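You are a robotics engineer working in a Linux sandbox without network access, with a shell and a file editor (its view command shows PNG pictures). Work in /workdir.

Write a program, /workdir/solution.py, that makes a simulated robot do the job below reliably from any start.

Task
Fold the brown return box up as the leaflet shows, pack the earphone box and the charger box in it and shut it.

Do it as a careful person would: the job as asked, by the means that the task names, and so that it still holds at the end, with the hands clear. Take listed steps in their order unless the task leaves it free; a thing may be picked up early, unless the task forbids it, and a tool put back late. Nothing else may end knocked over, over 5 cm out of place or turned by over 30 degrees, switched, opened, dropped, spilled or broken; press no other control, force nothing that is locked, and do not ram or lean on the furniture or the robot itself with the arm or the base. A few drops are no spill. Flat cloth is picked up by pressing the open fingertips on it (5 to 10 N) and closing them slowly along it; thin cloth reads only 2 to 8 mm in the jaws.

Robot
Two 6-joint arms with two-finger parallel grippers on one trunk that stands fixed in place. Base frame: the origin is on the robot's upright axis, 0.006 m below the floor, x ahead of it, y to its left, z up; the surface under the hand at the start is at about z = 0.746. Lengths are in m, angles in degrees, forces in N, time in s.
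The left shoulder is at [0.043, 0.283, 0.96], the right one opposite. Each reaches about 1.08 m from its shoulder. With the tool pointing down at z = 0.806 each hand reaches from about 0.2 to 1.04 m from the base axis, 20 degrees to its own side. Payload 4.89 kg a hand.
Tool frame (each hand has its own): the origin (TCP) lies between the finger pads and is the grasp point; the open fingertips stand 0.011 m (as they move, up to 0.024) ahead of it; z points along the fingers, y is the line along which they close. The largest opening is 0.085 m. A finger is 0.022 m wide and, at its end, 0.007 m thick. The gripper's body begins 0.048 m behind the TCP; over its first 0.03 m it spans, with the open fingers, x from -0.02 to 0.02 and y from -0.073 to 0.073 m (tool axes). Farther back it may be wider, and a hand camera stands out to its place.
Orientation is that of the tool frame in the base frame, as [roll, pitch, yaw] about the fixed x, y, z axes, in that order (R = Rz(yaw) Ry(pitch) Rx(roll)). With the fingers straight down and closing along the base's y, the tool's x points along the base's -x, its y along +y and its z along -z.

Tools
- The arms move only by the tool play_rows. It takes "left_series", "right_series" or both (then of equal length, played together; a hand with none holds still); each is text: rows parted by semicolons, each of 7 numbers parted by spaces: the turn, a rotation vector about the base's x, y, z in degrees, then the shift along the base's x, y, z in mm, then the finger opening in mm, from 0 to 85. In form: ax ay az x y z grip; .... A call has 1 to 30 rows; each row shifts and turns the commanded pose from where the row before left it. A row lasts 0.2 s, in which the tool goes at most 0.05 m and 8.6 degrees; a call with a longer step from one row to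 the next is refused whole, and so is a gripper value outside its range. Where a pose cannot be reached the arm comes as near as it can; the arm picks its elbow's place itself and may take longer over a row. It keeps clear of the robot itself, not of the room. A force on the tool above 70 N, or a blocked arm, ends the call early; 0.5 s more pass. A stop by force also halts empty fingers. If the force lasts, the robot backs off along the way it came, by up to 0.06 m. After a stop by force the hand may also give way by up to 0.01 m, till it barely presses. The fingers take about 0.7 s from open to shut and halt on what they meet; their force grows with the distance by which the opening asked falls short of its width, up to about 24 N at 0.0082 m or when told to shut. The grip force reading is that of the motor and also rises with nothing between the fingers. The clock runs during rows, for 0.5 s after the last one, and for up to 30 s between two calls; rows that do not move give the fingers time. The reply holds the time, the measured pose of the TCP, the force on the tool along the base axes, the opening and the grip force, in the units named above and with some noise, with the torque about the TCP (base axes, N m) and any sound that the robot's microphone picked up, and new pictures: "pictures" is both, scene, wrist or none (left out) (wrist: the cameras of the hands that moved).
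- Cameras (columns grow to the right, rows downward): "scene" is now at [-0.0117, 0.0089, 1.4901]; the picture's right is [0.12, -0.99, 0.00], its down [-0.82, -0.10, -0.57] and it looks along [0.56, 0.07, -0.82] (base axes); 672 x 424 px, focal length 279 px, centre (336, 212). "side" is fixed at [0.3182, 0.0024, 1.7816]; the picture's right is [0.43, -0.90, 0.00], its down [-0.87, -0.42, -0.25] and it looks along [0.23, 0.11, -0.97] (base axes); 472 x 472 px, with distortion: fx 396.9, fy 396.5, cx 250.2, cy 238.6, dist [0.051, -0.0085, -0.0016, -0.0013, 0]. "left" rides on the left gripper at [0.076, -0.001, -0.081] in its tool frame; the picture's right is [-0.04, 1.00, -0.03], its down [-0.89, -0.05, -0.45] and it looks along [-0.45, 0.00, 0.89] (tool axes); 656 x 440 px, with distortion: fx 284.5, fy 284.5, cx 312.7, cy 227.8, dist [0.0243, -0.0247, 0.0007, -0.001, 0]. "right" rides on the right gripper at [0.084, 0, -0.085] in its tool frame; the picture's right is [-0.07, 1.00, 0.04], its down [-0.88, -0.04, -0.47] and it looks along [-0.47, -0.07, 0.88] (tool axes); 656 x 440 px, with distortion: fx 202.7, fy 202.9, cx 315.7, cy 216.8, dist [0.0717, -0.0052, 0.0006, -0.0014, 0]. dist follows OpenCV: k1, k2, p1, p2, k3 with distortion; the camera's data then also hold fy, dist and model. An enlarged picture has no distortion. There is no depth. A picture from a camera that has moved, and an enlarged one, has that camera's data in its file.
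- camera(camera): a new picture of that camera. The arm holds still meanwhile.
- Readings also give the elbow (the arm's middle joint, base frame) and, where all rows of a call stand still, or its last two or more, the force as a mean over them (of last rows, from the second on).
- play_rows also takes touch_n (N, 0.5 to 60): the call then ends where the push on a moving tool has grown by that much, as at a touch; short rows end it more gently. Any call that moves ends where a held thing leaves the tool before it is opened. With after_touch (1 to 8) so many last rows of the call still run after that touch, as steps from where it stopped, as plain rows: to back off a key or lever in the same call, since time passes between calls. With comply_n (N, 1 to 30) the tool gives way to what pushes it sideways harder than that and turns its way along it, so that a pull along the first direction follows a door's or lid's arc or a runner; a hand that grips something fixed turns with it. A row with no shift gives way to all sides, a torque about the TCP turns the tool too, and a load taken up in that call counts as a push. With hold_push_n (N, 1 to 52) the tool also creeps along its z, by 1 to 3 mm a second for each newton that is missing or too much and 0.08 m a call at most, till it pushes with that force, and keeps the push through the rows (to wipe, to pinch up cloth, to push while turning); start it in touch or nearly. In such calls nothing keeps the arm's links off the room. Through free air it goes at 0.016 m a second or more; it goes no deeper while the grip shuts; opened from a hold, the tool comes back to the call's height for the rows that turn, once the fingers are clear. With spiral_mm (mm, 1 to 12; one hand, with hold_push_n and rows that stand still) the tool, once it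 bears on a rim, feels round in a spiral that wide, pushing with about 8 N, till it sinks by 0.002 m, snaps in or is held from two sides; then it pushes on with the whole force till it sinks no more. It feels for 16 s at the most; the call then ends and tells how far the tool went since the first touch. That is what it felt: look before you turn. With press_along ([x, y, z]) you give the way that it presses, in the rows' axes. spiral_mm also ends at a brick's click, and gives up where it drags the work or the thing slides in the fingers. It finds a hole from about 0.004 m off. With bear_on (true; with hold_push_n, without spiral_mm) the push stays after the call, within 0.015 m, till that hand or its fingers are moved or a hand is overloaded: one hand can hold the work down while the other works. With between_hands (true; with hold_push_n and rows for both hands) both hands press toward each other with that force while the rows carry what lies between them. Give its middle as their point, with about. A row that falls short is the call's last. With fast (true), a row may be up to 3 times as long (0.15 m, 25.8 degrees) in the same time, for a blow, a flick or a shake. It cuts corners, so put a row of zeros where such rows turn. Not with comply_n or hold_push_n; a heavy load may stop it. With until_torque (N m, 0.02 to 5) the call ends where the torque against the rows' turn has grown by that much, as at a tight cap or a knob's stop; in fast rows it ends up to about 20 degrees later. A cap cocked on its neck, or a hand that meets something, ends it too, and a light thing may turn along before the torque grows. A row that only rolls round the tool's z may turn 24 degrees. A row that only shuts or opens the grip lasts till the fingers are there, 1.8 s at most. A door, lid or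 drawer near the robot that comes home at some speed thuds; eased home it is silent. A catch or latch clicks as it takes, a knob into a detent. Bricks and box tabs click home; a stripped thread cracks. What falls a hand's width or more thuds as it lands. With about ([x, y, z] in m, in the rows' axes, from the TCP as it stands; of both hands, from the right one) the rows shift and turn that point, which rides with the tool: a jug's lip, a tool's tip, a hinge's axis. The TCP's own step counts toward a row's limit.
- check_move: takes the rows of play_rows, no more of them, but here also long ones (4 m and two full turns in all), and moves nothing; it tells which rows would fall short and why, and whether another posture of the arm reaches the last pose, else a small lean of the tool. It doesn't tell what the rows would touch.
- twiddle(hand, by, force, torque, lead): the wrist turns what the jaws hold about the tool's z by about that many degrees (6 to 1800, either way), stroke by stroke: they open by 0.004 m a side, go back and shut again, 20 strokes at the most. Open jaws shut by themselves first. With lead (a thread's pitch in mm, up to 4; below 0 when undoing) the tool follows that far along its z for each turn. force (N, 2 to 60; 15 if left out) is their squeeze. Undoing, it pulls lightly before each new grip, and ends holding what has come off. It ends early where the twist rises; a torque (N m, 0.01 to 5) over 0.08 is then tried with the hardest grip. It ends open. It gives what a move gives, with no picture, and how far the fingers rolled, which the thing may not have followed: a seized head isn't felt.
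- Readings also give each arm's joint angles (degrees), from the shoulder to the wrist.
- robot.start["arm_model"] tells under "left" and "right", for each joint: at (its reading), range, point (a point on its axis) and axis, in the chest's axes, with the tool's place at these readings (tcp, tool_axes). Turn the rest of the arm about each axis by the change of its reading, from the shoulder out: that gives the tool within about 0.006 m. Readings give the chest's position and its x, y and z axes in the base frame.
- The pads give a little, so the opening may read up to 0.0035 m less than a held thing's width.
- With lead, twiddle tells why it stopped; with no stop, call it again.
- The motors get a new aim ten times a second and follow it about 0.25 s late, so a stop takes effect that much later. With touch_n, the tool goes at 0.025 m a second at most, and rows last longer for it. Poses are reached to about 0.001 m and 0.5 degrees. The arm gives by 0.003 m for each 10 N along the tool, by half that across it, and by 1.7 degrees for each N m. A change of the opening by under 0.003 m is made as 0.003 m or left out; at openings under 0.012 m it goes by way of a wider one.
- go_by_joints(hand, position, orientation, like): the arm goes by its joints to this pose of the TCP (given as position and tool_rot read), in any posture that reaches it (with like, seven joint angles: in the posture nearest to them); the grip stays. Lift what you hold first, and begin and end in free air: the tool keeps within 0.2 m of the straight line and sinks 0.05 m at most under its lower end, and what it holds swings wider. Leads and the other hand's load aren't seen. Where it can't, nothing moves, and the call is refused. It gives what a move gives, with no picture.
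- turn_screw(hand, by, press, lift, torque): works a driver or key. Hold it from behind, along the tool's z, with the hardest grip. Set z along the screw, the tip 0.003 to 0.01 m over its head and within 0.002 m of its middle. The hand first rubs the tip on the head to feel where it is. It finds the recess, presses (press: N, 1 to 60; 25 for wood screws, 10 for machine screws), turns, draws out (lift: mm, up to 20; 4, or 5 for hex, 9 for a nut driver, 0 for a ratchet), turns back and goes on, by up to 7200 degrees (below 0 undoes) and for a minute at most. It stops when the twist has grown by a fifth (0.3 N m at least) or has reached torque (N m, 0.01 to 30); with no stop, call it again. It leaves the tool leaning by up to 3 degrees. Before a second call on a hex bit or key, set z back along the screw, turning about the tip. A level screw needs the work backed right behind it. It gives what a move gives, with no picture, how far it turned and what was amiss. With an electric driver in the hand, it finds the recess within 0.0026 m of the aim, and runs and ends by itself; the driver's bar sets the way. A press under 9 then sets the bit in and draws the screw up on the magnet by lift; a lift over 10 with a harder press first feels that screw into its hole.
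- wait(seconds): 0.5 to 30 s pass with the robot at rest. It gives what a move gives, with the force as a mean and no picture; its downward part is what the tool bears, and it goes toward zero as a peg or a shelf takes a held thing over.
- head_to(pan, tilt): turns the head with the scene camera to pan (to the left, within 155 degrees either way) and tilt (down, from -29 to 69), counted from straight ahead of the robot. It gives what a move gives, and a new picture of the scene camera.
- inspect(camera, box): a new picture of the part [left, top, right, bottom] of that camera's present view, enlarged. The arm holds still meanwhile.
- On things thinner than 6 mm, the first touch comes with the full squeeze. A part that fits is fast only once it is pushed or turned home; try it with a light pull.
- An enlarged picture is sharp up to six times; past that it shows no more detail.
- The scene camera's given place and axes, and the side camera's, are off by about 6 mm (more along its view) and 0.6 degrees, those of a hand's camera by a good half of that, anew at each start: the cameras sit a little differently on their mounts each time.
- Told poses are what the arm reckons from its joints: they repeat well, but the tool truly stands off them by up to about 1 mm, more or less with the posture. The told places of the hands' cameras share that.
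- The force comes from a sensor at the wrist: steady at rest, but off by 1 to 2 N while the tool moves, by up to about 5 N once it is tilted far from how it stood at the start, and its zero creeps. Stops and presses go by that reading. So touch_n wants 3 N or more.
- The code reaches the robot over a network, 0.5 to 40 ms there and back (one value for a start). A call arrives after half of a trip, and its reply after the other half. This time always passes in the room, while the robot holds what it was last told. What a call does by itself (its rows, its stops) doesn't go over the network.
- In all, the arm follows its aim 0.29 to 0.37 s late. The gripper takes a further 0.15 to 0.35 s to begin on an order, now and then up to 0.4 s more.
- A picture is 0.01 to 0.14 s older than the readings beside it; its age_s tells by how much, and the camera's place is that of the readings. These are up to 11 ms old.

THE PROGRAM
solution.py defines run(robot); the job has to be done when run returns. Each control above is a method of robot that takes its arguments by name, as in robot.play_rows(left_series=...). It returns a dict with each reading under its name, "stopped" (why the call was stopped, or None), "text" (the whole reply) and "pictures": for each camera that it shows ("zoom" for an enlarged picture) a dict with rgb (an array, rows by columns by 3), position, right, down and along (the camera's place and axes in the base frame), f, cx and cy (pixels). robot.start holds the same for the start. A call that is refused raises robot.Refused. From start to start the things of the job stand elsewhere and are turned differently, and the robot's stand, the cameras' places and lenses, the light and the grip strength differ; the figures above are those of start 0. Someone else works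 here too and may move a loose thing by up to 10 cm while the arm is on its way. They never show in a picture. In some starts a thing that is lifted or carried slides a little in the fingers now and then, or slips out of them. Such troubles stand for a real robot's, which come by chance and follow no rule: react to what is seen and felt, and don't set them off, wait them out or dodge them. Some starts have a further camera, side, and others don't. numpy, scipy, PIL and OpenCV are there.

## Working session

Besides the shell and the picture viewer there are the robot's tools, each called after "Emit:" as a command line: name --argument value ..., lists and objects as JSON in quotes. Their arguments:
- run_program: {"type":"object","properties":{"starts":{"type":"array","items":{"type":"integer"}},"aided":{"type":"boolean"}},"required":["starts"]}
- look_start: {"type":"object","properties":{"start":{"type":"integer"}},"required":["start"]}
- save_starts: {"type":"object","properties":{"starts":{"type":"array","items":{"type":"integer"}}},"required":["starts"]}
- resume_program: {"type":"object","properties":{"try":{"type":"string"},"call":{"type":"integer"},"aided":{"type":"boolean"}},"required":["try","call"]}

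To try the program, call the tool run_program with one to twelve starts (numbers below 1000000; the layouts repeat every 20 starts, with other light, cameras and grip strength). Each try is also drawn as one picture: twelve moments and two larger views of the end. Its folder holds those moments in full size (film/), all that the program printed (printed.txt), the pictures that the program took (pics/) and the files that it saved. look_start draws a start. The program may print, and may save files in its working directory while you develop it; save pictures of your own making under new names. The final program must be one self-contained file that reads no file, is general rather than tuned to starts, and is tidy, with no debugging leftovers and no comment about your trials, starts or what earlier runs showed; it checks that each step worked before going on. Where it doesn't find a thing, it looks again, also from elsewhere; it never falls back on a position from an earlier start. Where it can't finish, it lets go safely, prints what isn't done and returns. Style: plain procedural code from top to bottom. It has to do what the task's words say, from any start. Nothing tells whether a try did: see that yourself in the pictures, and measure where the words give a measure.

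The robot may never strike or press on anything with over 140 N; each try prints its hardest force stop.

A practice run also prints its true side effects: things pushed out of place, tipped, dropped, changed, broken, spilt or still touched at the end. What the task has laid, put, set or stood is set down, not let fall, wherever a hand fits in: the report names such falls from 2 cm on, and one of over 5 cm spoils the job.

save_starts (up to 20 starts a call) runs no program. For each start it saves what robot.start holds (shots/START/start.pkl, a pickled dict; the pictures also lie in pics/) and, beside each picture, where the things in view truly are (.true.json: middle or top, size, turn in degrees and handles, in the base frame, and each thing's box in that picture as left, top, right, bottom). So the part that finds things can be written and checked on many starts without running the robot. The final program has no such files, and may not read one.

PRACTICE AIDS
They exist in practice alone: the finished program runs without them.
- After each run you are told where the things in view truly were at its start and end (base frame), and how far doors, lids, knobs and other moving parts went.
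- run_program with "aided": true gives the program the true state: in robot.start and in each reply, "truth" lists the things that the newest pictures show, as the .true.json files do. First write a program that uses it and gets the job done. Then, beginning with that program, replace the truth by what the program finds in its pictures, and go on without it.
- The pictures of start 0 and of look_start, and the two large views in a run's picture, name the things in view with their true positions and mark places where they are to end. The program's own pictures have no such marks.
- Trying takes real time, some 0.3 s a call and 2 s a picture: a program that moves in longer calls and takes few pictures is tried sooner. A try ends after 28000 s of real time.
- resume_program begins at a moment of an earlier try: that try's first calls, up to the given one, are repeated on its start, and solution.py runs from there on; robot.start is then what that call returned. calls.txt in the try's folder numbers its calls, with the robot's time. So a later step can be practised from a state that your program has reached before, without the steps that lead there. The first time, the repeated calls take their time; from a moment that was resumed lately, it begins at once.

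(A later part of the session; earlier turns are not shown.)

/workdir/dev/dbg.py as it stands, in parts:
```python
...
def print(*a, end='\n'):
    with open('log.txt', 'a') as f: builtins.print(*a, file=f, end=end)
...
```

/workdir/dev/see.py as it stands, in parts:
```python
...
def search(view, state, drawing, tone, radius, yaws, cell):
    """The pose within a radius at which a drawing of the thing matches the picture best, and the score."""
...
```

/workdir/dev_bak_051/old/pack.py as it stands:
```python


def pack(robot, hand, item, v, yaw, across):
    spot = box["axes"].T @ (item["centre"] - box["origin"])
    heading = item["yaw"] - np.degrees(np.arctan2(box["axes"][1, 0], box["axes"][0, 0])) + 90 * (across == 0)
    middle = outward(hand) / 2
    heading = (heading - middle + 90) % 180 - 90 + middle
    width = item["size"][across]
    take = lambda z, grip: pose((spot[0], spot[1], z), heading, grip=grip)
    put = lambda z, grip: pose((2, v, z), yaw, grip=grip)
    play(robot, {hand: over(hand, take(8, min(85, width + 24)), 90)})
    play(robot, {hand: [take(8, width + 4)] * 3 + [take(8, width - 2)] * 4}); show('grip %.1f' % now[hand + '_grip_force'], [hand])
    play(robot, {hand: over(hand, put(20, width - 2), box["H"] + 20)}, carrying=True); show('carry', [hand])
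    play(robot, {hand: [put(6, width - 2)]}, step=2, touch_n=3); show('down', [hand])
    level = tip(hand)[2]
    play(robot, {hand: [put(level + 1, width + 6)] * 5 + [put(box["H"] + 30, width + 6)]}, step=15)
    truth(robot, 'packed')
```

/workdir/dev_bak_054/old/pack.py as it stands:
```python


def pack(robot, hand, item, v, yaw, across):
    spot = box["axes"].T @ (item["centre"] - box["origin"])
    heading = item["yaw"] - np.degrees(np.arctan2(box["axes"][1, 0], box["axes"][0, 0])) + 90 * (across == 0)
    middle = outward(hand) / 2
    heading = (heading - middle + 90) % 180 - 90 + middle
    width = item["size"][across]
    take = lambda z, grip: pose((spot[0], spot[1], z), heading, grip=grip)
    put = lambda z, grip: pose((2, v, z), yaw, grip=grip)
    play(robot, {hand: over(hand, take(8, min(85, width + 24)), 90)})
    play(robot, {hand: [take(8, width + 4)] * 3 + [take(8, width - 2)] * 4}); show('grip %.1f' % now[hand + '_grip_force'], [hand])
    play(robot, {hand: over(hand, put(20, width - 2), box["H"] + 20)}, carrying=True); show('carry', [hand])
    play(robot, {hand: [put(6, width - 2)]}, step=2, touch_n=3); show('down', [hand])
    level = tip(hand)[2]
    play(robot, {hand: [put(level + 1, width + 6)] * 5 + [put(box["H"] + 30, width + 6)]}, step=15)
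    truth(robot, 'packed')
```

```bash
cd /workdir && ls runs | tail -20 && cat runs/054_start6849/printed.txt && tail -30 runs/054_start6849/calls.txt | cut -c1-260
```

```text
047_start77
047_start79
048_start3
049_start3
050_start3
051_start3
052_start67
053_start73
054_start1000
054_start10463
054_start2042
054_start20571
054_start30693
054_start3105
054_start4566
054_start5728
054_start6849
054_start7916
054_start8238
054_start9379
Stopped, because a place is out of reach. Not done: pack the earphone box and the charger box; shut the lid.
334 795.5 s inspect
335 795.7 s inspect
336 795.9 s inspect
337 796.0 s inspect
338 796.3 s inspect
339 796.5 s inspect
340 796.6 s inspect
341 801.1 s play_rows
342 801.1 s inspect
343 802.6 s play_rows
344 809.3 s play_rows
345 811.3 s play_rows
346 812.8 s play_rows
347 814.8 s play_rows
348 818.9 s play_rows
349 818.9 s inspect
350 819.2 s inspect
351 819.4 s inspect
352 819.5 s inspect
353 819.8 s inspect
354 820.0 s inspect
355 820.1 s inspect
356 824.5 s play_rows
357 824.5 s inspect
358 826.1 s play_rows
359 832.8 s play_rows
360 835.0 s play_rows
361 836.5 s play_rows
362 838.5 s play_rows
363 842.6 s play_rows
```

```bash
cd /workdir && cat dev/pack.py
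```

```text
# ---------------------------------------------------------------- packing

def berth(name):
    """Where a small box is to lie: the earphone box on the left, the charger box on the right with room for fingers."""
    W, half = box["W"], items[name]["width"] / 2
    margin = np.clip((W - sum(item["width"] for item in items.values()) - 27) / 2, 14.5, 22)
    taken = 0 if name == "earphone box" else items["earphone box"]["width"] + min(20, margin + 1)
    return np.array([4, W / 2 - margin - taken - half, CARD])


def is_packed(name):
    """Whether a small box lies in its berth, clear of where the lid's wings and flap come down."""
    u, v, _ = to_box(label(items[name])[0]).T
    clear = abs(v).max() < box["W"] / 2 - 10.5 and u.min() > 19 - box["D"] / 2 and u.max() < box["D"] / 2 - 14
    return clear and abs(v.mean() - berth(name)[1]) < 7


def set_down(robot, hand, goal):
    """Lower what is held until it stands, and let go of it if it came as low as it should; returns whether it did."""
    play(robot, {hand: [shifted(goal, -4 * UP)]}, step=3, touch_n=3, carrying=True)
    show('down', [hand])  #DBG
    if (measured(hand)[0] - goal[0])[2] > 12:
        return False
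    loose = shifted(aim[hand], UP)[:2] + (goal[2] + 9,)
    play(robot, {hand: [loose] * 5 + [at_height(loose, box["H"] + 30)]}, step=15)
    return True


def pick(robot, hand, name, by_ends, yaw):
    """Grip a small box lightly by its ends or its sides, with the hand turned roughly to a yaw."""
    def take(z, grip):
        u, v, floor = to_box(to_base((0, 0, 0), items[name]))
        heading = items[name]["yaw"] + (0 if by_ends else 90) - box["yaw"]
        return pose((u, v, floor + z), (heading - yaw + 90) % 180 - 90 + yaw, grip=min(grip, 85))

    play(robot, {hand: over(hand, take(box["H"] + 50, 85), box["H"] + 50)})
    size = footprint(find_item(robot, name))[int(by_ends)]
    if touch_down(robot, hand, take(6, size + (8 if items[name]["inside"] else 22)), box["H"] + 10):
        raise Trouble(f"the fingers do not get round the {name}")
    play(robot, {hand: [take(6, size + 4)] * 3})
    for grip in (size - 2, size - 5.1):
        play(robot, {hand: [take(6, grip)] * 4})
        show('grip %.1f: %.1f N' % (grip, now[hand + '_grip_force']), [hand])  #DBG
        if now[hand + "_grip_force"] > 3:
            return take(6, grip)
    play(robot, {hand: [take(6, size + 8)] * 4})
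    raise Trouble(f"the {name} is not between the fingers")


def pack(robot, name):
    """Carry the earphone box in by its ends or the charger box by its sides, low over the table."""
    W, H = box["W"], box["H"]
    hand = "left" if to_box(to_base((0, 0, 0), items[name]))[1] > 0 else "right"
    by_ends = name == "earphone box"
    yaw = OUTWARD[hand] if by_ends else 0
    start = pick(robot, hand, name, by_ends, 0.6 * yaw)
    goal = pose(berth(name) + 6 * UP, yaw, grip=start[2])
    away = np.linalg.norm((goal[0] - start[0])[:2])
    near = between(start, goal, max(0, 1 - (W / 2 + 90) / away) * (abs(tip(hand)[0]) < box["D"] / 2 + H))
    path = [at_height(start, 22), at_height(near, 22), at_height(near, H + 24), at_height(goal, H + 24)]
    try:
        slipped = play(robot, {hand: path}, step=20, carrying=True)
    except (Trouble, robot.Refused):
        set_down(robot, hand, at_height(aim[hand], 6))
        raise
    if slipped:
        raise Trouble(f"the {name} has slipped out of the fingers")
    if not set_down(robot, hand, goal):
        play(robot, {hand: path[::-1]}, step=20, carrying=True)
        set_down(robot, hand, start)
        raise Trouble(f"the {name} does not go down into the box")
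    x, y, z = to_base(berth(name))
    items[name].update(x=x, y=y, z=z, placed=True)


def pack_both(robot):
    """Go on until both small boxes have been set down inside and are seen to lie well there."""
    for _ in range(4):
        review(robot)
        for name in items:
            item = find_item(robot, name)
            inside = all(abs(to_box(to_base((0, 0, 0), item))[:2]) < (box["D"] / 2, box["W"] / 2))
            item.update(inside=inside, z=box["z"] + CARD * inside, placed=item["placed"] and is_packed(name))
        waiting = [name for name, item in items.items() if not item["placed"]]
        if not waiting:
            return
        make_room(robot)
        pack(robot, max(waiting, key=lambda name: items[name]["inside"]))
    raise Trouble("the small boxes do not lie well inside")
```

```bash
cd /workdir && cat dev/head.py dev/motion.py dev/begin.py
```

```text
"""Folds the return box up, packs the earphone box and the charger box in it and shuts it.

Lengths are in mm and angles in degrees. Most places are given in the box's frame: its origin lies on
the table under the middle of the base panel, u points to the lid, v to the left and z up.
W, D and H are the box's width, depth and height from crease to crease.
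"""
import re
from contextlib import suppress

import cv2
import numpy as np
from scipy.ndimage import distance_transform_edt, gaussian_filter1d, map_coordinates
from scipy.optimize import least_squares
from scipy.spatial.transform import Rotation

HANDS = ("left", "right")
SIDE = {"left": 1, "right": -1}
OTHER = {"left": "right", "right": "left"}
OUTWARD = {"left": -90, "right": 90}  # the yaw that turns a hand's camera away from the other hand
UP = np.array([0.0, 0.0, 1.0])
DOWN = [0, 0, -1]
FINGERS_DOWN = np.diag([-1.0, 1.0, -1.0])
# the corners of the two shut fingertips, in the tool's axes
FINGERTIP = np.array([(a * x, b * y, z) for x, y, z in ((11, 6, 0), (7, 13, -7)) for a in (-1, 1) for b in (-1, 1)])
MOUNT_SPREAD = np.array([6, 6, 10, 0.6, 0.6, 0.6])  # how far a camera may sit off its told place and axes
CARD = 2.6  # the card's thickness

now = {}    # the newest readings and pictures, and the counts of clicks heard and slips felt
aim = {}    # each hand's commanded pose: place of the TCP, rotation, opening
white = {}  # each camera's colour of the bare table
mount = {}  # each camera's error of place and axes
box = {}    # the return box: place, yaw, size and the angle of each crease
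items = {}  # the two small boxes: place, yaw and size


class Trouble(Exception):
    """A step has not worked."""


# ---------------------------------------------------------------- moving the hands

def turn(axis, degrees):
    return Rotation.from_rotvec(np.multiply(axis, degrees, dtype=float), degrees=True).as_matrix()


def cos(degrees):
    return np.cos(np.radians(degrees))


def sin(degrees):
    return np.sin(np.radians(degrees))


def to_base(points, state=box):
    return np.asarray(points, float) @ turn(UP, -state["yaw"]) + (state["x"], state["y"], state["z"])


def to_box(points, state=box):
    return (points - to_base((0, 0, 0), state)) @ turn(UP, state["yaw"])


def note(reply):
    """Keep a reply's readings and pictures, and count the clicks heard."""
    heard = " ".join(re.findall(r"heard:.*", reply.get("text", "")))
    now.update(reply, clicks=now["clicks"] + heard.count("click"))
    now.update(reply.get("pictures") or {})
    return reply


def measured(hand):
    rotation = Rotation.from_euler("xyz", now[hand + "_tool_rot"], degrees=True).as_matrix()
    return np.array(now[hand + "_position"]) * 1000, rotation


def sync(*hands):
    for hand in hands:
        aim[hand] = measured(hand) + (aim[hand][2],)


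def tip_ahead(grip):
    """How far the fingertips stand ahead of the TCP at an opening."""
    return 24 - 57.5 * (0.995 - np.sqrt(1 - ((grip / 2 - 5.7) / 57.5) ** 2))


def tip(hand):
    place, rotation = measured(hand)
    return to_box(place + rotation[:, 2] * tip_ahead(aim[hand][2]))


def force(hand):
    return np.array(now[hand + "_force"]) @ turn(UP, box["yaw"])


def pose(point, yaw=0, lean=(0, 0), grip=0):
    """The hand with its fingertips at a point, its wrist leaning by so many degrees toward u and v."""
    rotation = turn(UP, box["yaw"]) @ turn((-lean[1], lean[0], 0), 1) @ turn(UP, yaw) @ FINGERS_DOWN
    return to_base(point) - rotation[:, 2] * tip_ahead(grip), rotation, grip


def touching(point, normal, yaw, lean, gap=0):
    """The shut hand with its nearest corner a gap away from a plane."""
    corners = FINGERTIP @ pose(point, yaw, lean)[1].T @ turn(UP, box["yaw"])
    return pose(np.add(point, np.multiply(normal, gap - min(corners @ normal))), yaw, lean)


def shifted(start, shift):
    return start[0] + turn(UP, box["yaw"]) @ shift, start[1], start[2]


def at_height(start, height):
    return shifted(start, UP * (height - to_box(start[0] + start[1][:, 2] * tip_ahead(start[2]))[2]))


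def between(a, b, share):
    swing = Rotation.from_matrix(b[1] @ a[1].T).as_rotvec(degrees=True)
    return a[0] + (b[0] - a[0]) * share, turn(swing, share) @ a[1], a[2] + (b[2] - a[2]) * share


def over(hand, goal, height=90):
    """A path up, across and down to a goal."""
    sync(hand)
    return [at_height(aim[hand], max(height, tip(hand)[2])), at_height(goal, height), goal]


def rows_to(last, goal, step, swing):
    """Even steps from one pose of each hand to the next."""
    count = 1 + int(max(max(np.linalg.norm(goal[hand][0] - last[hand][0]) / step,
                            np.degrees(Rotation.from_matrix(goal[hand][1] @ last[hand][1].T).magnitude()) / swing)
                        for hand in goal))
    return [{hand: between(last[hand], goal[hand], (k + 1) / count) for hand in goal} for k in range(count)]


def row_text(last, goal):
    swing = Rotation.from_matrix(goal[1] @ last[1].T).as_rotvec(degrees=True)
    return " ".join("%.3f" % x for x in (*swing, *(goal[0] - last[0]), np.clip(goal[2], 0, 85)))


def play(robot, paths, step=35, swing=7, loaded=False, carrying=False, **options):
    """Lead hands through lists of poses. Returns whether a touch, or the loss of what is carried, ended the move.

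    A loaded hand goes on from its commanded pose, so that it keeps its press; a free one from where it is."""
    if not loaded:
        sync(*paths)
    goals = [{hand: path[min(i, len(path) - 1)] for hand, path in paths.items()} for i in range(max(map(len, paths.values())))]
    rows = [row for last, goal in zip([aim] + goals, goals) for row in rows_to(last, goal, step, swing)]
    while rows:
        catch_up = rows_to(aim, rows[0], 48, 8.55)[:-1]
        batch = (catch_up + rows)[:30]
        series = {hand + "_series": "; ".join(row_text(a[hand], b[hand]) for a, b in zip([aim] + batch, batch)) for hand in paths}
        reply = note(robot.play_rows(**series, **options))
        aim.update(batch[-1])
        short = re.search(r"out of reach.*?row (\d+)", reply["text"])
        lost = re.search(r"row (\d+).*left the tool", reply["stopped"] or "")
        if short or reply["stopped"]:
            sync(*paths)
        if reply["stopped"] and (carrying if lost else "touch_n" in options):
            return True
        if reply["stopped"] and not lost:
            raise Trouble("a hand has run into something")
        done = int((short or lost).group(1)) if short or lost else len(batch)
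        if short and any(np.linalg.norm(batch[done - 1][hand][0] - aim[hand][0]) > 20 for hand in paths):
            raise Trouble("a place is out of reach")
        rows = rows[max(1, done - len(catch_up)):]
    return False


def dwell(robot, hand, seconds):
    play(robot, {hand: [aim[hand]] * int(seconds * 5)}, loaded=True)


def touch_down(robot, hand, goal, start=26):
    """Lower a hand from above a goal until it touches something; returns whether it did."""
    play(robot, {hand: over(hand, shifted(goal, UP * start), 110)})
    return play(robot, {hand: [goal]}, step=2, touch_n=3.5)


def stand_back(robot, hands=HANDS):
    """Let go, and take hands high up and out of the scene camera's view of the work."""
    for hand in hands:
        if aim[hand][2] < now[hand + "_grip_width"] * 1000 - 1.5:
            sync(hand)
            play(robot, {hand: [aim[hand][:2] + (now[hand + "_grip_width"] * 1000 + 25,)] * 5})
    for hand in hands:
        rest = np.array([400, 400 * SIDE[hand], box["z"] + 280]), FINGERS_DOWN, aim[hand][2]
        if np.linalg.norm(measured(hand)[0] - rest[0]) > 20:
            height = np.interp(measured(hand)[0][0], (740, 860), (220, 90))  # a stretched arm cannot rise far
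            play(robot, {hand: [over(hand, rest, height)[0], rest]}, step=45)


# ---------------------------------------------------------------- the job

def begin(robot):
    """Take in the first readings; the searches set out from the middle of the arms' reach and from nominal sizes."""
    for state in (now, aim, box, items):
        state.clear()
    now.update(clicks=0, slips=0)
    note(robot.start)
    for hand in HANDS:
        aim[hand] = measured(hand) + (min(85, now[hand + "_grip_width"] * 1000),)
    for camera in ("scene",) + HANDS:
        pixels = now[camera]["rgb"].reshape(-1, 3)
        white[camera] = np.median(pixels[pixels.min(1) >= np.percentile(pixels.min(1), 70)], axis=0)
        mount[camera] = np.zeros(6)
    ahead = dict(x=560, y=0, z=746, yaw=0)
    box.update(ahead, W=175, D=147, H=54)
    box.update({"base": 0, "back wall": 0, "lid": 0})
    box.update({"ear over H": 7, "inner wall over H": -2.6, "wing over H": -9, "flap over H": -9.4})
    items["earphone box"] = dict(ahead, width=55, proportion=1.146, height=18, inside=False, placed=False)
    items["charger box"] = dict(ahead, width=46, proportion=1.695, height=18, inside=False, placed=False)


STEPS = [("find the return box", survey),
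         ("fold the sides up", fold_sides),
         ("fold the ears in", fold_ears),
         ("fold the front wall up", fold_front),
         ("fold the inner wall down and lock it", fold_inner_wall),
         ("fold the back wall", fold_back),
         ("fold the lid's wings and flap", fold_lid),
         ("pack the earphone box and the charger box", pack_both),
         ("shut the lid", shut_lid)]


def attempt(robot, step, tries=6):
    """Try a step until it has worked; returns the last trouble if it never does."""
    for _ in range(tries):
        try:
            step(robot)
            return None
        except (Trouble, robot.Refused) as error:
            trouble = str(error)
            print('TROUBLE', trouble); truth(robot)  #DBG
            with suppress(Trouble, robot.Refused):
                stand_back(robot)
    return trouble


def run(robot):
    begin(robot)
    for i, (_, step) in enumerate(STEPS):
        if i < DEBUG.get('first', 0) or i > DEBUG.get('last', 99): continue  #DBG
        trouble = attempt(robot, step)
        truth(robot, 'END', True); save('step%d' % i)  #DBG
        if trouble:
            print(f"Stopped, because {trouble}. Not done: " + "; ".join(name for name, _ in STEPS[i:]) + ".")
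            return
```

View /workdir/runs/054_start6849/film.png

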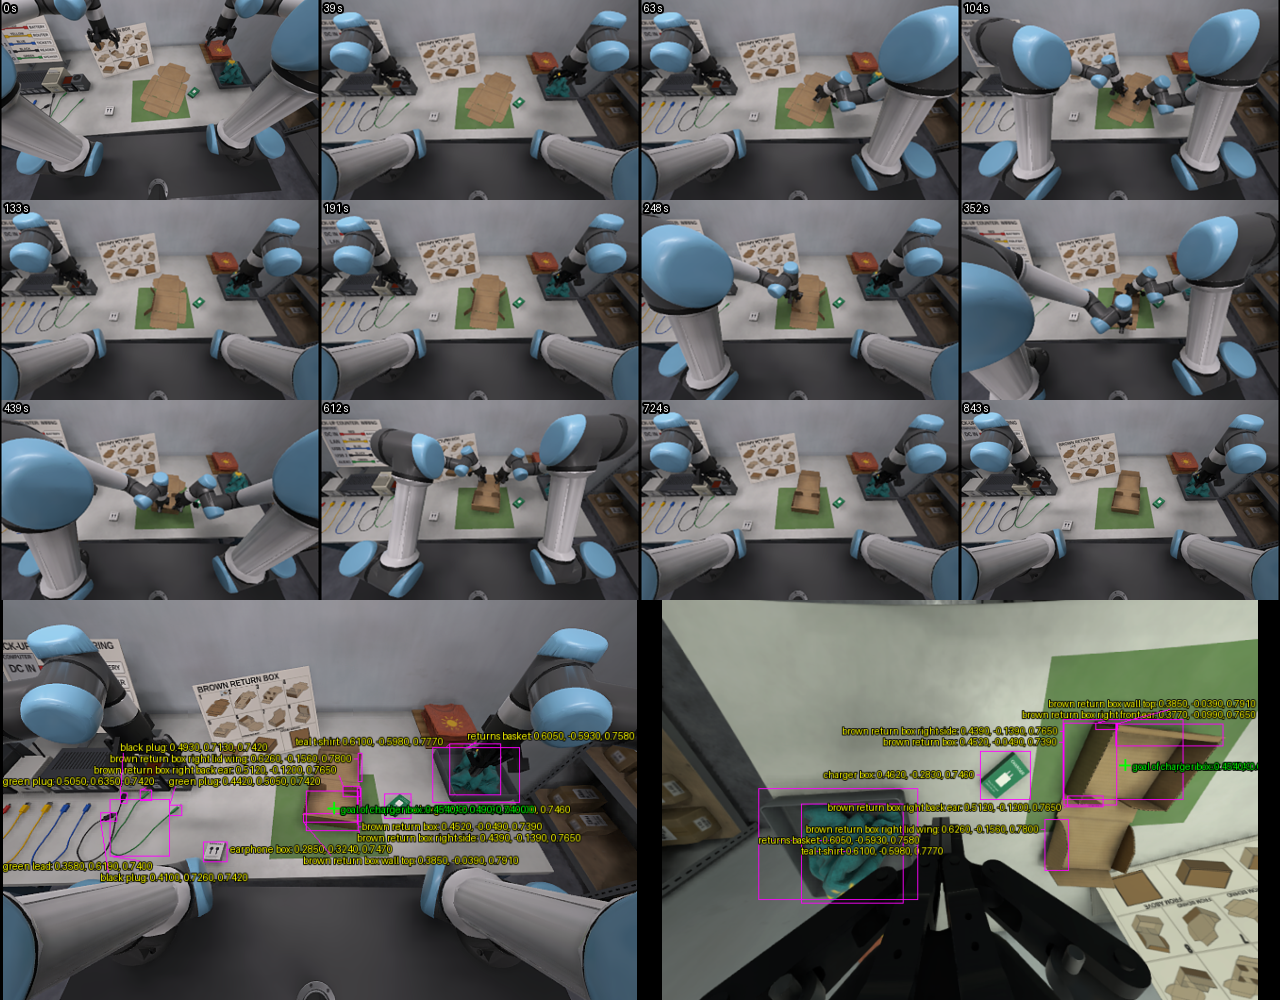

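```bash
cd /workdir && ls runs/054_start6849 runs/054_start6849/film; ls runs/054_start6849/pics | tail -12; awk '{print $1,$2,$4}' runs/054_start6849/calls.txt | sed -n 255,300p | tr '\n' ';'; echo; cat dev/res.py; cat dev/dbg.py; cat dev/t.py
```

```text
runs/054_start6849:
calls.txt
film
film.png
pics
printed.txt
solution.py

runs/054_start6849/film:
00_0s.png
01_39s.png
02_63s.png
03_104s.png
04_133s.png
05_191s.png
06_248s.png
07_352s.png
08_439s.png
09_612s.png
10_724s.png
11_843s.png
399_zoom.json
399_zoom.png
400_zoom.json
400_zoom.png
401_zoom.json
401_zoom.png
402_zoom.json
402_zoom.png
403_zoom.json
403_zoom.png
405_zoom.json
405_zoom.png
255 654.5 play_rows;256 656.3 play_rows;257 657.8 play_rows;258 659.0 play_rows;259 664.4 play_rows;260 667.0 play_rows;261 668.8 play_rows;262 673.6 play_rows;263 680.3 play_rows;264 684.0 play_rows;265 687.6 play_rows;266 692.2 play_rows;267 696.1 play_rows;268 696.1 inspect;269 697.3 inspect;270 697.6 inspect;271 697.8 inspect;272 697.9 inspect;273 698.3 inspect;274 698.4 inspect;275 698.6 inspect;276 703.0 play_rows;277 703.0 inspect;278 703.1 inspect;279 703.2 inspect;280 707.3 play_rows;281 707.3 inspect;282 707.5 inspect;283 711.6 play_rows;284 717.9 play_rows;285 719.5 play_rows;286 724.0 play_rows;287 724.0 inspect;288 724.3 inspect;289 724.4 inspect;290 724.5 inspect;291 724.6 inspect;292 724.8 inspect;293 725.1 inspect;294 725.2 inspect;295 725.4 inspect;296 729.8 play_rows;297 729.8 inspect;298 731.4 play_rows;299 738.0 play_rows;300 740.3 play_rows;
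# usage: res.py RUN_startS step [last]   -> t.py that resumes after that step
import sys,pickle,re,numpy as np,os
if len(sys.argv)<2: open('/workdir/dev/t.py','w').write(''); os.system('sh /workdir/dev/mk.sh'); sys.exit()
out='\n\nSTATES = []\n'
last=int(os.environ.get('LAST',99))
for spec in sys.argv[1:]:
    run,step=spec.split(':'); d='/workdir/runs/'+run
    S=pickle.load(open(f'{d}/step{step}.pkl','rb')); S.pop('TR')
    def plain(x): return {k:plain(v) for k,v in x.items()} if isinstance(x,dict) else np.round(np.asarray(x,float),3).tolist()
    t=re.findall(r'SAVED step%s t=([\d.]+)'%step,open(d+'/log.txt').read())[-1]
    calls=[l.split() for l in open(d+'/calls.txt')]; n=[c[0] for c in calls if float(c[1])<=float(t)+.05][-1]
    print(run,'call',n); out+=f'STATES.append(({t}, {int(step)+1}, {plain(S)}))\n'
out+=f'''def begin(robot):
    t = robot.wait(seconds=0.5)['t']
    _, first, S = min(STATES, key=lambda s: abs(s[0] + .6 - t))
    DEBUG.update(first=first, last={last}); restore(robot, S)
'''
open('/workdir/dev/t.py','w').write(out); os.system('sh /workdir/dev/mk.sh')


# ---- debugging only
import builtins, pickle
np.set_printoptions(suppress=True, precision=1, linewidth=200)
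DEBUG = {}; TR = {}
def print(*a, end='\n'):
    with open('log.txt', 'a') as f: builtins.print(*a, file=f, end=end)
def r1(d): return ' '.join('%s=%.1f' % (k, v) for k, v in d.items() if np.isscalar(v))
def show(tag, hs=HANDS):
    print(tag, 't=%.0f' % now['t'], *[f"| {h[0]} {tip(h)} err {to_box(measured(h)[0]) - to_box(aim[h][0])} F {force(h)} w {now[h+'_grip_width']*1000:.1f}" for h in hs])
def describe(T):
    off = '%s %.0f %d ' % (to_box(np.array(T['']['centre']) * 1000 - (0, 0, 1.3)), (T['']['yaw'] + 90 - box['yaw'] + 180) % 360 - 180, T['']['tilt']) if '' in T else ''
    return off + ' '.join(sorted('%s=%.0f' % (''.join(w[0] for w in k.split()), t['now']) for k, t in T.items() if 'now' in t and abs(t['now'] - DEBUG.get('a' + k, 0)) > 1.5 and not DEBUG.update({'a' + k: t['now']})))
def truth(robot, tag='', full=False):
    if not DEBUG.get('aided'): return
    if full:
        for k in [k for k in DEBUG if k.startswith('a') and k != 'aided']: del DEBUG[k]
    note(robot.camera(camera='side' if 'side' in now else 'scene')); print('  T', tag, describe(DEBUG['T']))
def check_box(view):
    T = DEBUG.get('T', {})
    print('=> T', describe(T), '| est', ' '.join('%s=%.0f' % (''.join(w[0] for w in k.split()), v) for k, v in box.items() if k.endswith(('side', 'wing', 'wall', 'lid', 'flap')) and v))
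def check_item(name):
    t, s = DEBUG.get('T', {}).get(name), items[name]
    print('=> err', np.round([s['x'] - t['centre'][0] * 1000, s['y'] - t['centre'][1] * 1000, (s['yaw'] - t['yaw'] + 90) % 180 - 90, s['width'] - t['size'][0] * 1000, footprint(s)[1] - t['size'][1] * 1000], 1) if t else r1(s))
_note = note
def note(r):
    if 'truth' in r:
        DEBUG['aided'] = True
        if r.get('pictures'): DEBUG['T'] = {t['name'].replace('brown return box', '').strip(): t for t in r['truth']}; TR.update(DEBUG['T'])
    if r.get('stopped') and 'as was asked' not in r['stopped']: print('   STOPPED t=%.0f' % r['t'], r['stopped'][:200])
    for l in r.get('text', '').split('\n'):
        if 'out of reach' in l or 'heard' in l: print('   TEXT t=%.0f' % r['t'], l[:200])
    return _note(r)
def save(tag):
    pickle.dump(dict(box=box, items=items, white=white, mount=mount, grips={h: aim[h][2] for h in HANDS}, TR=TR), open(tag + '.pkl', 'wb')); print('SAVED', tag, 't=%.1f' % now['t'])
def restore(robot, S):
    now.update(clicks=0, slips=0)
    note(robot.start if 'left_position' in robot.start else robot.wait(seconds=0.5)); look(robot, 'scene'); look(robot, 'side')
    box.update(S['box']); items.update(S['items'])
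    for k in S['white']: white[k] = np.array(S['white'][k]); mount[k] = np.array(S['mount'][k])
    for h in HANDS: aim[h] = measured(h) + (S['grips'][h],)
```

```bash
cd /workdir && cat dev/find.py | sed -n '/^def find_item/,$p' | head -150; cat dev/mk.sh dev/final.sh
```

```text
def find_item(robot, name):
    """Find a small box by the print on its top, and measure it in a close picture."""
    drawing, tone = (earphone_drawing, brightness) if name == "earphone box" else (charger_drawing, greenness)
    for view, state, radius in viewpoints(robot, items[name], block(items[name])[0]):
        score, state = search(view, state, drawing, tone, radius, range(-180, 180, 10), 2)
        if radius > 100 and view["camera"] == "scene":
            view = close_up(robot, block(state)[0], 35)
        score, state = search(view, state, drawing, tone, 10, range(-180, 180, 4), 1.5)
        print('  find', name, radius, round(score, 2), end=' ')  #DBG
        if score > 0.55:
            support, state = refine([view], state, label, tone, dict(x=5, y=5, yaw=5, width=5), (10, 6, 4))
            print('support %.2f' % support, end=' ')  #DBG
            if support > 0.6:
                items[name] = state
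                check_item(name)  #DBG
                return state
    raise Trouble(f"the {name} is not to be seen")


def crease_line(views, axis, near):
    """Where, along u or v, the dark line of a crease of the flat blank lies."""
    offsets = near + np.arange(-14, 14, 0.1)
    across, along = np.meshgrid(offsets, np.arange(-20, 21))
    points = to_base(np.dstack([*((along, across) if axis else (across, along)), np.full(along.shape, CARD)]))
    light = np.mean([brightness(colours(view, project(view, points))) for view in views], (0, 1))
    return offsets[80:-80][np.argmin((gaussian_filter1d(light, 25) - gaussian_filter1d(light, 60))[80:-80])]


def survey(robot):
    """Find and measure the flat blank, and use it to learn how the cameras truly sit."""
    spreads = {"x": 30, "y": 30, "yaw": 10, "W": 20, "D": 20, "H": 8, "ear over H": 5}
    reaches = (30, 20, 10, 5, 4)

    def measure():
        stand_back(robot)
        for pan in (0, 30, -30):
            note(robot.head_to(pan=pan, tilt=56))
            score, state = search(dict(now["scene"], camera="scene"), box, lambda s: [(carton(s), 1)],
                                  brownness, 400, range(-180, 180, 5), 4)
            view = close_up(robot, np.vstack(carton(state)), 40)
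            support, state = refine([view], state, carton, brownness, spreads, reaches)
            if score > 0.7 and support > 0.7:
                box.update(state, yaw=(state["yaw"] + 180) % 360 - 180)
                return view
        raise Trouble("the flat return box is not to be seen")

    measure()
    if not touch_down(robot, "left", pose((40, 0, -20)), 60):
        raise Trouble("the table is not to be felt")
    box["z"] += tip("left")[2] - CARD
    measure()
    before = np.vstack(carton(box))
    views = [from_above(robot, hand, to_base((u, 0, 0)), box["yaw"] + side * OUTWARD[hand])
             for hand in HANDS for u, side in ((60, -1), (150, 1), (-30, 1))]
    views.append(measure())
    if np.abs(np.vstack(carton(box)) - before).max() > 3:
        raise Trouble("the blank has moved while it was measured")
    support, state = refine(views, box, carton, brownness, spreads, reaches, calibrate=True)
    if support < 0.6:
        raise Trouble("the pictures of the blank disagree")
    box.update(state)
    W, D, H = box["W"], box["D"], box["H"]
    front, back, lid = (crease_line(views, 0, u) for u in (-D / 2, D / 2, D / 2 + H))
    right, left = (crease_line(views, 1, v) for v in (-W / 2, W / 2))
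    x, y, z = to_base(((front + back) / 2, (right + left) / 2, 0))
    box.update(x=x, y=y, W=left - right, D=back - front, H=(H + lid - back) / 2)
    box.update(refine(views, box, carton, brownness, {name: 3 for name in box if name.endswith("over H")})[1])
    for item in items.values():
        item["z"] = z
    print('survey %.2f' % support, r1(box), *mount.values()); check_box(views[-1])  #DBG


# ---------------------------------------------------------------- making room

def room_map(view, cell=4):
    """A function that tells how far base-frame points lie from the table's edge or anything on the table."""
    disc = lambda size: cv2.getStructuringElement(cv2.MORPH_ELLIPSE, (size // cell | 1,) * 2)
    corner = np.array([100, -600])
    pixels = project(view, np.dstack([*np.mgrid[100:1100:cell, -600:600:cell], np.full((1000 // cell, 1200 // cell), box["z"])]))
    colour = colours(view, pixels, 1.2)
    light = brightness(colour)
    bare = (light > 0.5) & (cv2.erode(light, disc(12)) > 0.91 * cv2.dilate(light, disc(12))) & (brownness(colour) < 0.5)
    mat = (colour[..., 1] > 1.1 * np.maximum(colour[..., 0], colour[..., 2])) & (light > 0.25)
    own = paint(np.zeros(view["rgb"].shape[:2], np.uint8), [project(view, solid) for solid in carton(box)])
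    own = cv2.remap(own, np.float32(pixels), None, cv2.INTER_NEAREST)
    own |= cv2.dilate(own, disc(60)) & (brownness(colour) > 0.5)
    paint(own, [(solid[:, :2] - corner)[:, ::-1] / cell for solid in carton(box)])  # the shade under raised panels
    own = (cv2.dilate(own, disc(28)) > 0) & (light > 0.4) | (cv2.dilate(own, disc(12)) > 0)
    free = cv2.morphologyEx(bare | own | cv2.dilate(np.uint8(mat), disc(28)), cv2.MORPH_CLOSE, disc(12)) > 0
    room = cell * (distance_transform_edt(free) - distance_transform_edt(~free))
    DEBUG['free'] = free, colour  #DBG
    return lambda points: map_coordinates(room, np.moveaxis(points[..., :2] - corner, -1, 0) / cell, order=1)


def gap_to_items(points):
    return np.min([(abs(to_box(points, item)[..., :2]) - footprint(item) / 2).max(-1)
                   for item in items.values() if not item["inside"]], axis=0, initial=100)


def best_place(view):
    """The pose nearby at which the box faces the robot, within easy reach and with room for the fingers."""
    W, D, H = box["W"], box["D"], box["H"]
    room = room_map(view)
    rim = np.vstack([to_box(np.vstack([solid, (solid + np.roll(solid, 1, 0)) / 2])) for solid in carton(box)])
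    rim = np.unique(np.round(rim / 12) * (12, 12, 0), axis=0)
    fingers = [(u, s * (W / 2 + H + beyond), 0) for s in (-1, 1) for u, beyond in ((0, 20), (1.1 * D + H - 6, 10))]
    fingers += [(rim[:, 0].max() + 20, v, 0) for v in (-40, 40)] + [(rim[:, 0].min() - 20, 20, 0)]
    points = np.vstack([rim, fingers])
    wanted = np.append(np.full(len(rim), 18), np.full(len(fingers), 32))
    on_table = points[:, 0] > -D / 2 - H

    def cost(state):
        places = to_base(points, state)
        gaps = np.minimum(np.where(on_table, room(places), np.inf), gap_to_items(places))
        front = to_base((-D / 2, 0, 0), state)
        too_far = max(0, state["x"] + 1.5 * D + 2 * H - 815) / (4 if box.get("front wall", 0) > 75 else 20)
        awkward = max(0, 385 - front[0]) / 5, too_far, front[1] / 30, state["yaw"] / 3
        return np.sum(np.maximum(wanted - gaps, 0) ** 2) + np.sum(np.square(awkward)) + 25 * (room(places)[-1] < 5)

    choices = [dict(box, x=x, y=y, yaw=yaw)
               for x in range(400, 561, 10) for y in range(-150, 151, 10) for yaw in range(-16, 17, 4)]
    best = min(choices, key=lambda s: cost(s) + ((s["x"] - box["x"]) ** 2 + (s["y"] - box["y"]) ** 2) / 1500)
    print('room: cost %.0f at' % cost(box), *[round(box[k]) for k in ('x', 'y', 'yaw')], '-> %.0f at' % cost(best), *[best[k] for k in ('x', 'y', 'yaw')])  #DBG
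    return best if cost(best) < cost(box) - 15 else None


def at_side(hand, grip, lean=0):
    """The hand with its own side wall between the jaws."""
    return pose((-5, SIDE[hand] * (box["W"] / 2 + 0.5 + 25 * sin(lean)), 25), 0, (0, SIDE[hand] * lean), grip)


def make_room(robot):
    """Take the box by a standing side and slide it to where it can be folded freely."""
    review(robot)
    for _ in range(2):
        for name in items:
            if not items[name]["inside"]:
                find_item(robot, name)
        hand = max(HANDS, key=lambda h: box.get(h + " side", 0))
        goal = box.get(hand + " side", 0) > 70 and best_place(close_up(robot, np.array([(580, 0, box["z"])]), 370))
        if not goal:
            return
        play(robot, {hand: over(hand, at_side(hand, 40), 100) + [at_side(hand, 0)] * 6})
        box.update(goal)
        play(robot, {hand: [at_side(hand, 0)]}, step=8, swing=2, loaded=True, carrying=True)
        show('slid', [hand])  #DBG
        play(robot, {hand: [aim[hand][:2] + (36,)] * 5})
        review(robot)
cd /workdir/dev; cat head.py motion.py see.py find.py $(ls fold.py lid.py pack.py 2>/dev/null) begin.py dbg.py t.py > ../solution.py; python3 -m py_compile ../solution.py && date
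cd /workdir/dev; cat head.py motion.py see.py find.py fold.py lid.py pack.py begin.py | grep -v '#DBG$' > ../solution.py; python3 -m py_compile ../solution.py && wc ../solution.py; grep -n -E "DEBUG|truth|show\(|check_|print\(|open\(" ../solution.py; python3 -m pyflakes ../solution.py 2>/dev/null
```

```bash
cd /workdir && cat runs/054_start9379/printed.txt; grep -v "s \(inspect\|play_rows\)$" runs/054_start9379/calls.txt | head; wc -l runs/054_start*/calls.txt; for d in runs/054_*; do tail -1 $d/calls.txt; done
```

```text
3 5.9 s head_to
8 21.4 s head_to
11 26.4 s camera
13 32.3 s camera
15 35.0 s camera
18 43.4 s camera
20 49.3 s camera
22 52.0 s camera
24 56.2 s head_to
113 274.1 s camera
  392 runs/054_start1000/calls.txt
  363 runs/054_start10463/calls.txt
  374 runs/054_start2042/calls.txt
  346 runs/054_start20571/calls.txt
  342 runs/054_start30693/calls.txt
  367 runs/054_start3105/calls.txt
  354 runs/054_start4566/calls.txt
  348 runs/054_start5728/calls.txt
  363 runs/054_start6849/calls.txt
  391 runs/054_start7916/calls.txt
  382 runs/054_start8238/calls.txt
  381 runs/054_start9379/calls.txt
 4403 total
392 1000.4 s play_rows
363 917.8 s play_rows
374 937.3 s play_rows
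346 876.6 s play_rows
342 869.3 s play_rows
367 909.7 s play_rows
354 913.2 s play_rows
348 892.4 s play_rows
363 842.6 s play_rows
391 995.6 s play_rows
382 989.4 s play_rows
381 934.2 s play_rows
```

```bash
cd /workdir && cat > solution.py <<'EOF'
import numpy as np, re
from scipy.spatial.transform import Rotation
def run(robot):
    r = robot.wait(seconds=0.5)
    f = open('log.txt','w')
    print(r['left_position'], r['left_tool_rot'], r['left_joint angles'], r['right_position'], r['right_tool_rot'], file=f)
    shown = 0
    for hand, s in (('left',1),):
        p = np.array(r[hand+'_position'])*1000
        for z in (765, 860):
          for x in (250, 285, 320, 360):
            for y in (200, 260, 324, 390):
                line = ''
                for yaw in range(-135, 136, 45):
                    d = np.array([x, y*s, z]) - p
                    q = robot.check_move(**{hand+'_series': f'0 0 {yaw} {d[0]} {d[1]} {860-p[2]} 85; 0 0 0 0 0 {z-860} 85'})
                    t = q['text']
                    bad = 'short' in t and 'none' not in t.lower()[:40]
                    if shown < 9 and x==285 and y==324: print(yaw, t[:500], file=f); shown += 1
                    m = re.search(r'(\d+\.\d+) m', t)
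                    line += ' %5s' % (m.group(1) if m else '.')
                print(hand, z, x, y, line, file=f)
EOF
```

```text
(no output)
```

Emit:
resume_program --try "054_start6849" --call 295

```text
start 6849: the program ran to its end; ended at 728 s after 225 calls; force stops 0; side effects: none; picture: runs/055_start6849/film.png
truly, at the start (base frame, m): brown return box middle [0.483, -0.076, 0.739], turned -116.0 degrees; earphone box middle [0.348, 0.297, 0.747], turned -93.0 degrees; brown return box inside top [0.485, -0.076, 0.74], turned -116.0 degrees; charger box middle [0.462, -0.283, 0.746], turned 43.0 degrees; leaflet middle [0.799, 0.22, 0.87], turned -71.0 degrees; brown return box right lid wing middle [0.611, -0.255, 0.739], turned to 0.0 degrees (shut 90.0, open 0.0); teal t-shirt middle [0.61, -0.598, 0.777], its own corners (two of the hem, then the upper outer ends) [[0.597, -0.564, 0.743], [0.584, -0.588, 0.743], [0.63, -0.671, 0.742], [0.54, -0.501, 0.742]], the middle of its top edge [0.637, -0.543, 0.744], 19% lying open; brown return box right back ear middle [0.52, -0.223, 0.739], turned to 0.0 degrees (shut 90.0, open 0.0); returns basket middle [0.605, -0.593, 0.758], turned -88.0 degrees; brown return box lid flap middle [0.733, -0.196, 0.739], turned to 0.0 degrees (shut 90.0, open 0.0); brown return box lid middle [0.654, -0.158, 0.739], turned to -0.0 degrees (shut 90.0, open 0.0); brown return box left side middle [0.534, 0.03, 0.739], turned to -0.0 degrees (shut 90.0, open 0.0); brown return box left front ear middle [0.446, 0.072, 0.739], turned to -0.0 degrees (shut 90.0, open 0.0); brown return box right side middle [0.433, -0.181, 0.739], turned to -0.0 degrees (shut 90.0, open 0.0); brown return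 box back wall middle [0.571, -0.118, 0.739], turned to -0.0 degrees (shut 90.0, open 0.0); brown return box left back ear middle [0.621, -0.012, 0.739], turned to 0.0 degrees (shut 90.0, open 0.0)
truly, at the end (base frame, m): brown return box middle [0.452, -0.049, 0.739], turned -98.0 degrees; earphone box middle [0.285, 0.324, 0.747], turned -92.0 degrees; brown return box inside top [0.454, -0.049, 0.74], turned -98.0 degrees; charger box middle [0.462, -0.283, 0.746], turned 43.0 degrees; green plug middle [0.442, 0.505, 0.742], turned -124.0 degrees; green lead middle [0.358, 0.619, 0.74]; brown return box right side middle [0.439, -0.139, 0.765], turned to 90.0 degrees (shut 90.0, open 0.0); teal t-shirt middle [0.61, -0.598, 0.777], its own corners (two of the hem, then the upper outer ends) [[0.597, -0.564, 0.743], [0.584, -0.588, 0.743], [0.63, -0.671, 0.742], [0.54, -0.501, 0.742]], the middle of its top edge [0.637, -0.543, 0.744], 19% lying open; green plug middle [0.505, 0.635, 0.742], turned -119.0 degrees; returns basket middle [0.605, -0.593, 0.758], turned -88.0 degrees; brown return box right front ear middle [0.377, -0.099, 0.765], turned to 89.6 degrees (shut 90.0, open 0.0); brown return box right back ear middle [0.512, -0.12, 0.765], turned to 86.2 degrees (shut 90.0, open 0.0); brown return box right lid wing middle [0.626, -0.156, 0.78], turned to 103.1 degrees (shut 90.0, open 0.0); black plug middle [0.41, 0.726, 0.742], turned -144.0 degrees; brown return box wall top middle [0.385, -0.039, 0.791], turned to 93.9 degrees (shut 90.0, open 0.0); black plug middle [0.493, 0.713, 0.742], turned -82.0 degrees
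truly, parts that move: brown return box right lid wing turns from 90 (shut) to 0 (open) degrees: 0 at the start, 0 to 172 on the way, 103.1 at the end; brown return box right back ear turns from 90 (shut) to 0 (open) degrees: 0 at the start, -76.8 to 161.3 on the way, 86.2 at the end; brown return box lid flap turns from 90 (shut) to 0 (open) degrees: 0 at the start, 0 to 110.9 on the way, 64.9 at the end; brown return box lid turns from 90 (shut) to 0 (open) degrees: -0 at the start, -0.2 to -0 on the way, 0 at the end; brown return box left side turns from 90 (shut) to 0 (open) degrees: -0 at the start, -0 to 160 on the way, 90 at the end; brown return box left front ear turns from 90 (shut) to 0 (open) degrees: -0 at the start, -75.7 to 157.9 on the way, 89.6 at the end; brown return box right side turns from 90 (shut) to 0 (open) degrees: -0 at the start, -0 to 160.4 on the way, 90 at the end; brown return box back wall turns from 90 (shut) to 0 (open) degrees: -0 at the start, -0.1 to 89 on the way, 10.3 at the end
```

```bash
cd /workdir && cp final_054.py solution.py; cut -c1-420 runs/055_start6849/log.txt
```

```text
[0.3995, 0.3995, 1.0171] [179.9, 0.1, 179.8] [-19.7, -23.4, 0.0, 126.9, 103.5, 90.1, -19.9] [0.3992, -0.4001, 1.0169] [179.9, -0.1, 179.9]
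left 765 250 200      .     .     .     .     .     .     .
left 765 250 260  0.062 0.062 0.059 0.058 0.058 0.059 0.061
left 765 250 324  0.095 0.095 0.094 0.024 0.092 0.092 0.094
left 765 250 390   0.01  0.02 0.024 0.024 0.042 0.008 0.024
left 765 285 200      .     .     .     .     .     .     .
left 765 285 260      .     .     .     .     .     .     .
-135 left hand would fall short: row 2 (row 2: the arm would meet the robot's body; short by 0.067 m and 0.0 degrees; another posture of the arm reaches the last pose)
-90 left hand would fall short: row 2 (row 2: the arm would meet the robot's body; short by 0.067 m and 0.0 degrees; another posture of the arm reaches the last pose)
-45 left hand would fall short: row 2 (row 2: the arm would meet the robot's body; short by 0.065 m and 0.0 degrees; another posture of the arm reaches the last pose)
0 left hand would fall short: row 2 (row 2: the arm would meet the robot's body; short by 0.064 m and 0.0 degrees; another posture of the arm reaches the last pose)
45 left hand would fall short: row 2 (row 2: the arm would meet the robot's body; short by 0.062 m and 0.0 degrees; no clear posture reaches the last pose from here; it does with the tool turned by [-11.0, -11.0, 0.0] degrees about the base axes)
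90 left hand would fall short: row 2 (row 2: the arm would meet the robot's body; short by 0.062 m and 0.0 degrees; no clear posture reaches the last pose from here; it does with the tool turned by [0.0, -15.0, 0.0] degrees about the base axes)
135 left hand would fall short: row 2 (row 2: the arm would meet the robot's body; short by 0.064 m and 0.0 degrees; another posture of the arm reaches the last pose)
left 765 285 324  0.067 0.067 0.065 0.064 0.062 0.062 0.064
left 765 285 390  0.085 0.085 0.083 0.082  0.08  0.08 0.082
left 765 320 200      .     .     .     .     .     .     .
left 765 320 260      .     .     .     .     .     .     .
left 765 320 324      .     .     .     .     .     .     .
left 765 320 390  0.042 0.042  0.04 0.037 0.036 0.036 0.039
left 765 360 200      .     .     .     .     .     .     .
left 765 360 260      .     .     .     .     .     .     .
left 765 360 324      .     .     .     .     .     .     .
left 765 360 390      .     .     .     .     .     .     .
left 860 250 200      .     .     .     .     .     .     .
left 860 250 260      .     .     .     .     .     .     .
left 860 250 324      .     .     . 0.024     .     .     .
left 860 250 390   0.01  0.02 0.024 0.024 0.042 0.008 0.024
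left 860 285 200      .     .     .     .     .     .     .
left 860 285 260      .     .     .     .     .     .     .
-135 every row is in reach
-90 every row is in reach
left 860 285 324      .     .     .     .     .     .     .
left 860 285 390      .     .     .     .     .     .     .
left 860 320 200      .     .     .     .     .     .     .
left 860 320 260      .     .     .     .     .     .     .
left 860 320 324      .     .     .     .     .     .     .
left 860 320 390      .     .     .     .     .     .     .
left 860 360 200      .     .     .     .     .     .     .
left 860 360 260      .     .     .     .     .     .     .
left 860 360 324      .     .     .     .     .     .     .
left 860 360 390      .     .     .     .     .     .     .
```

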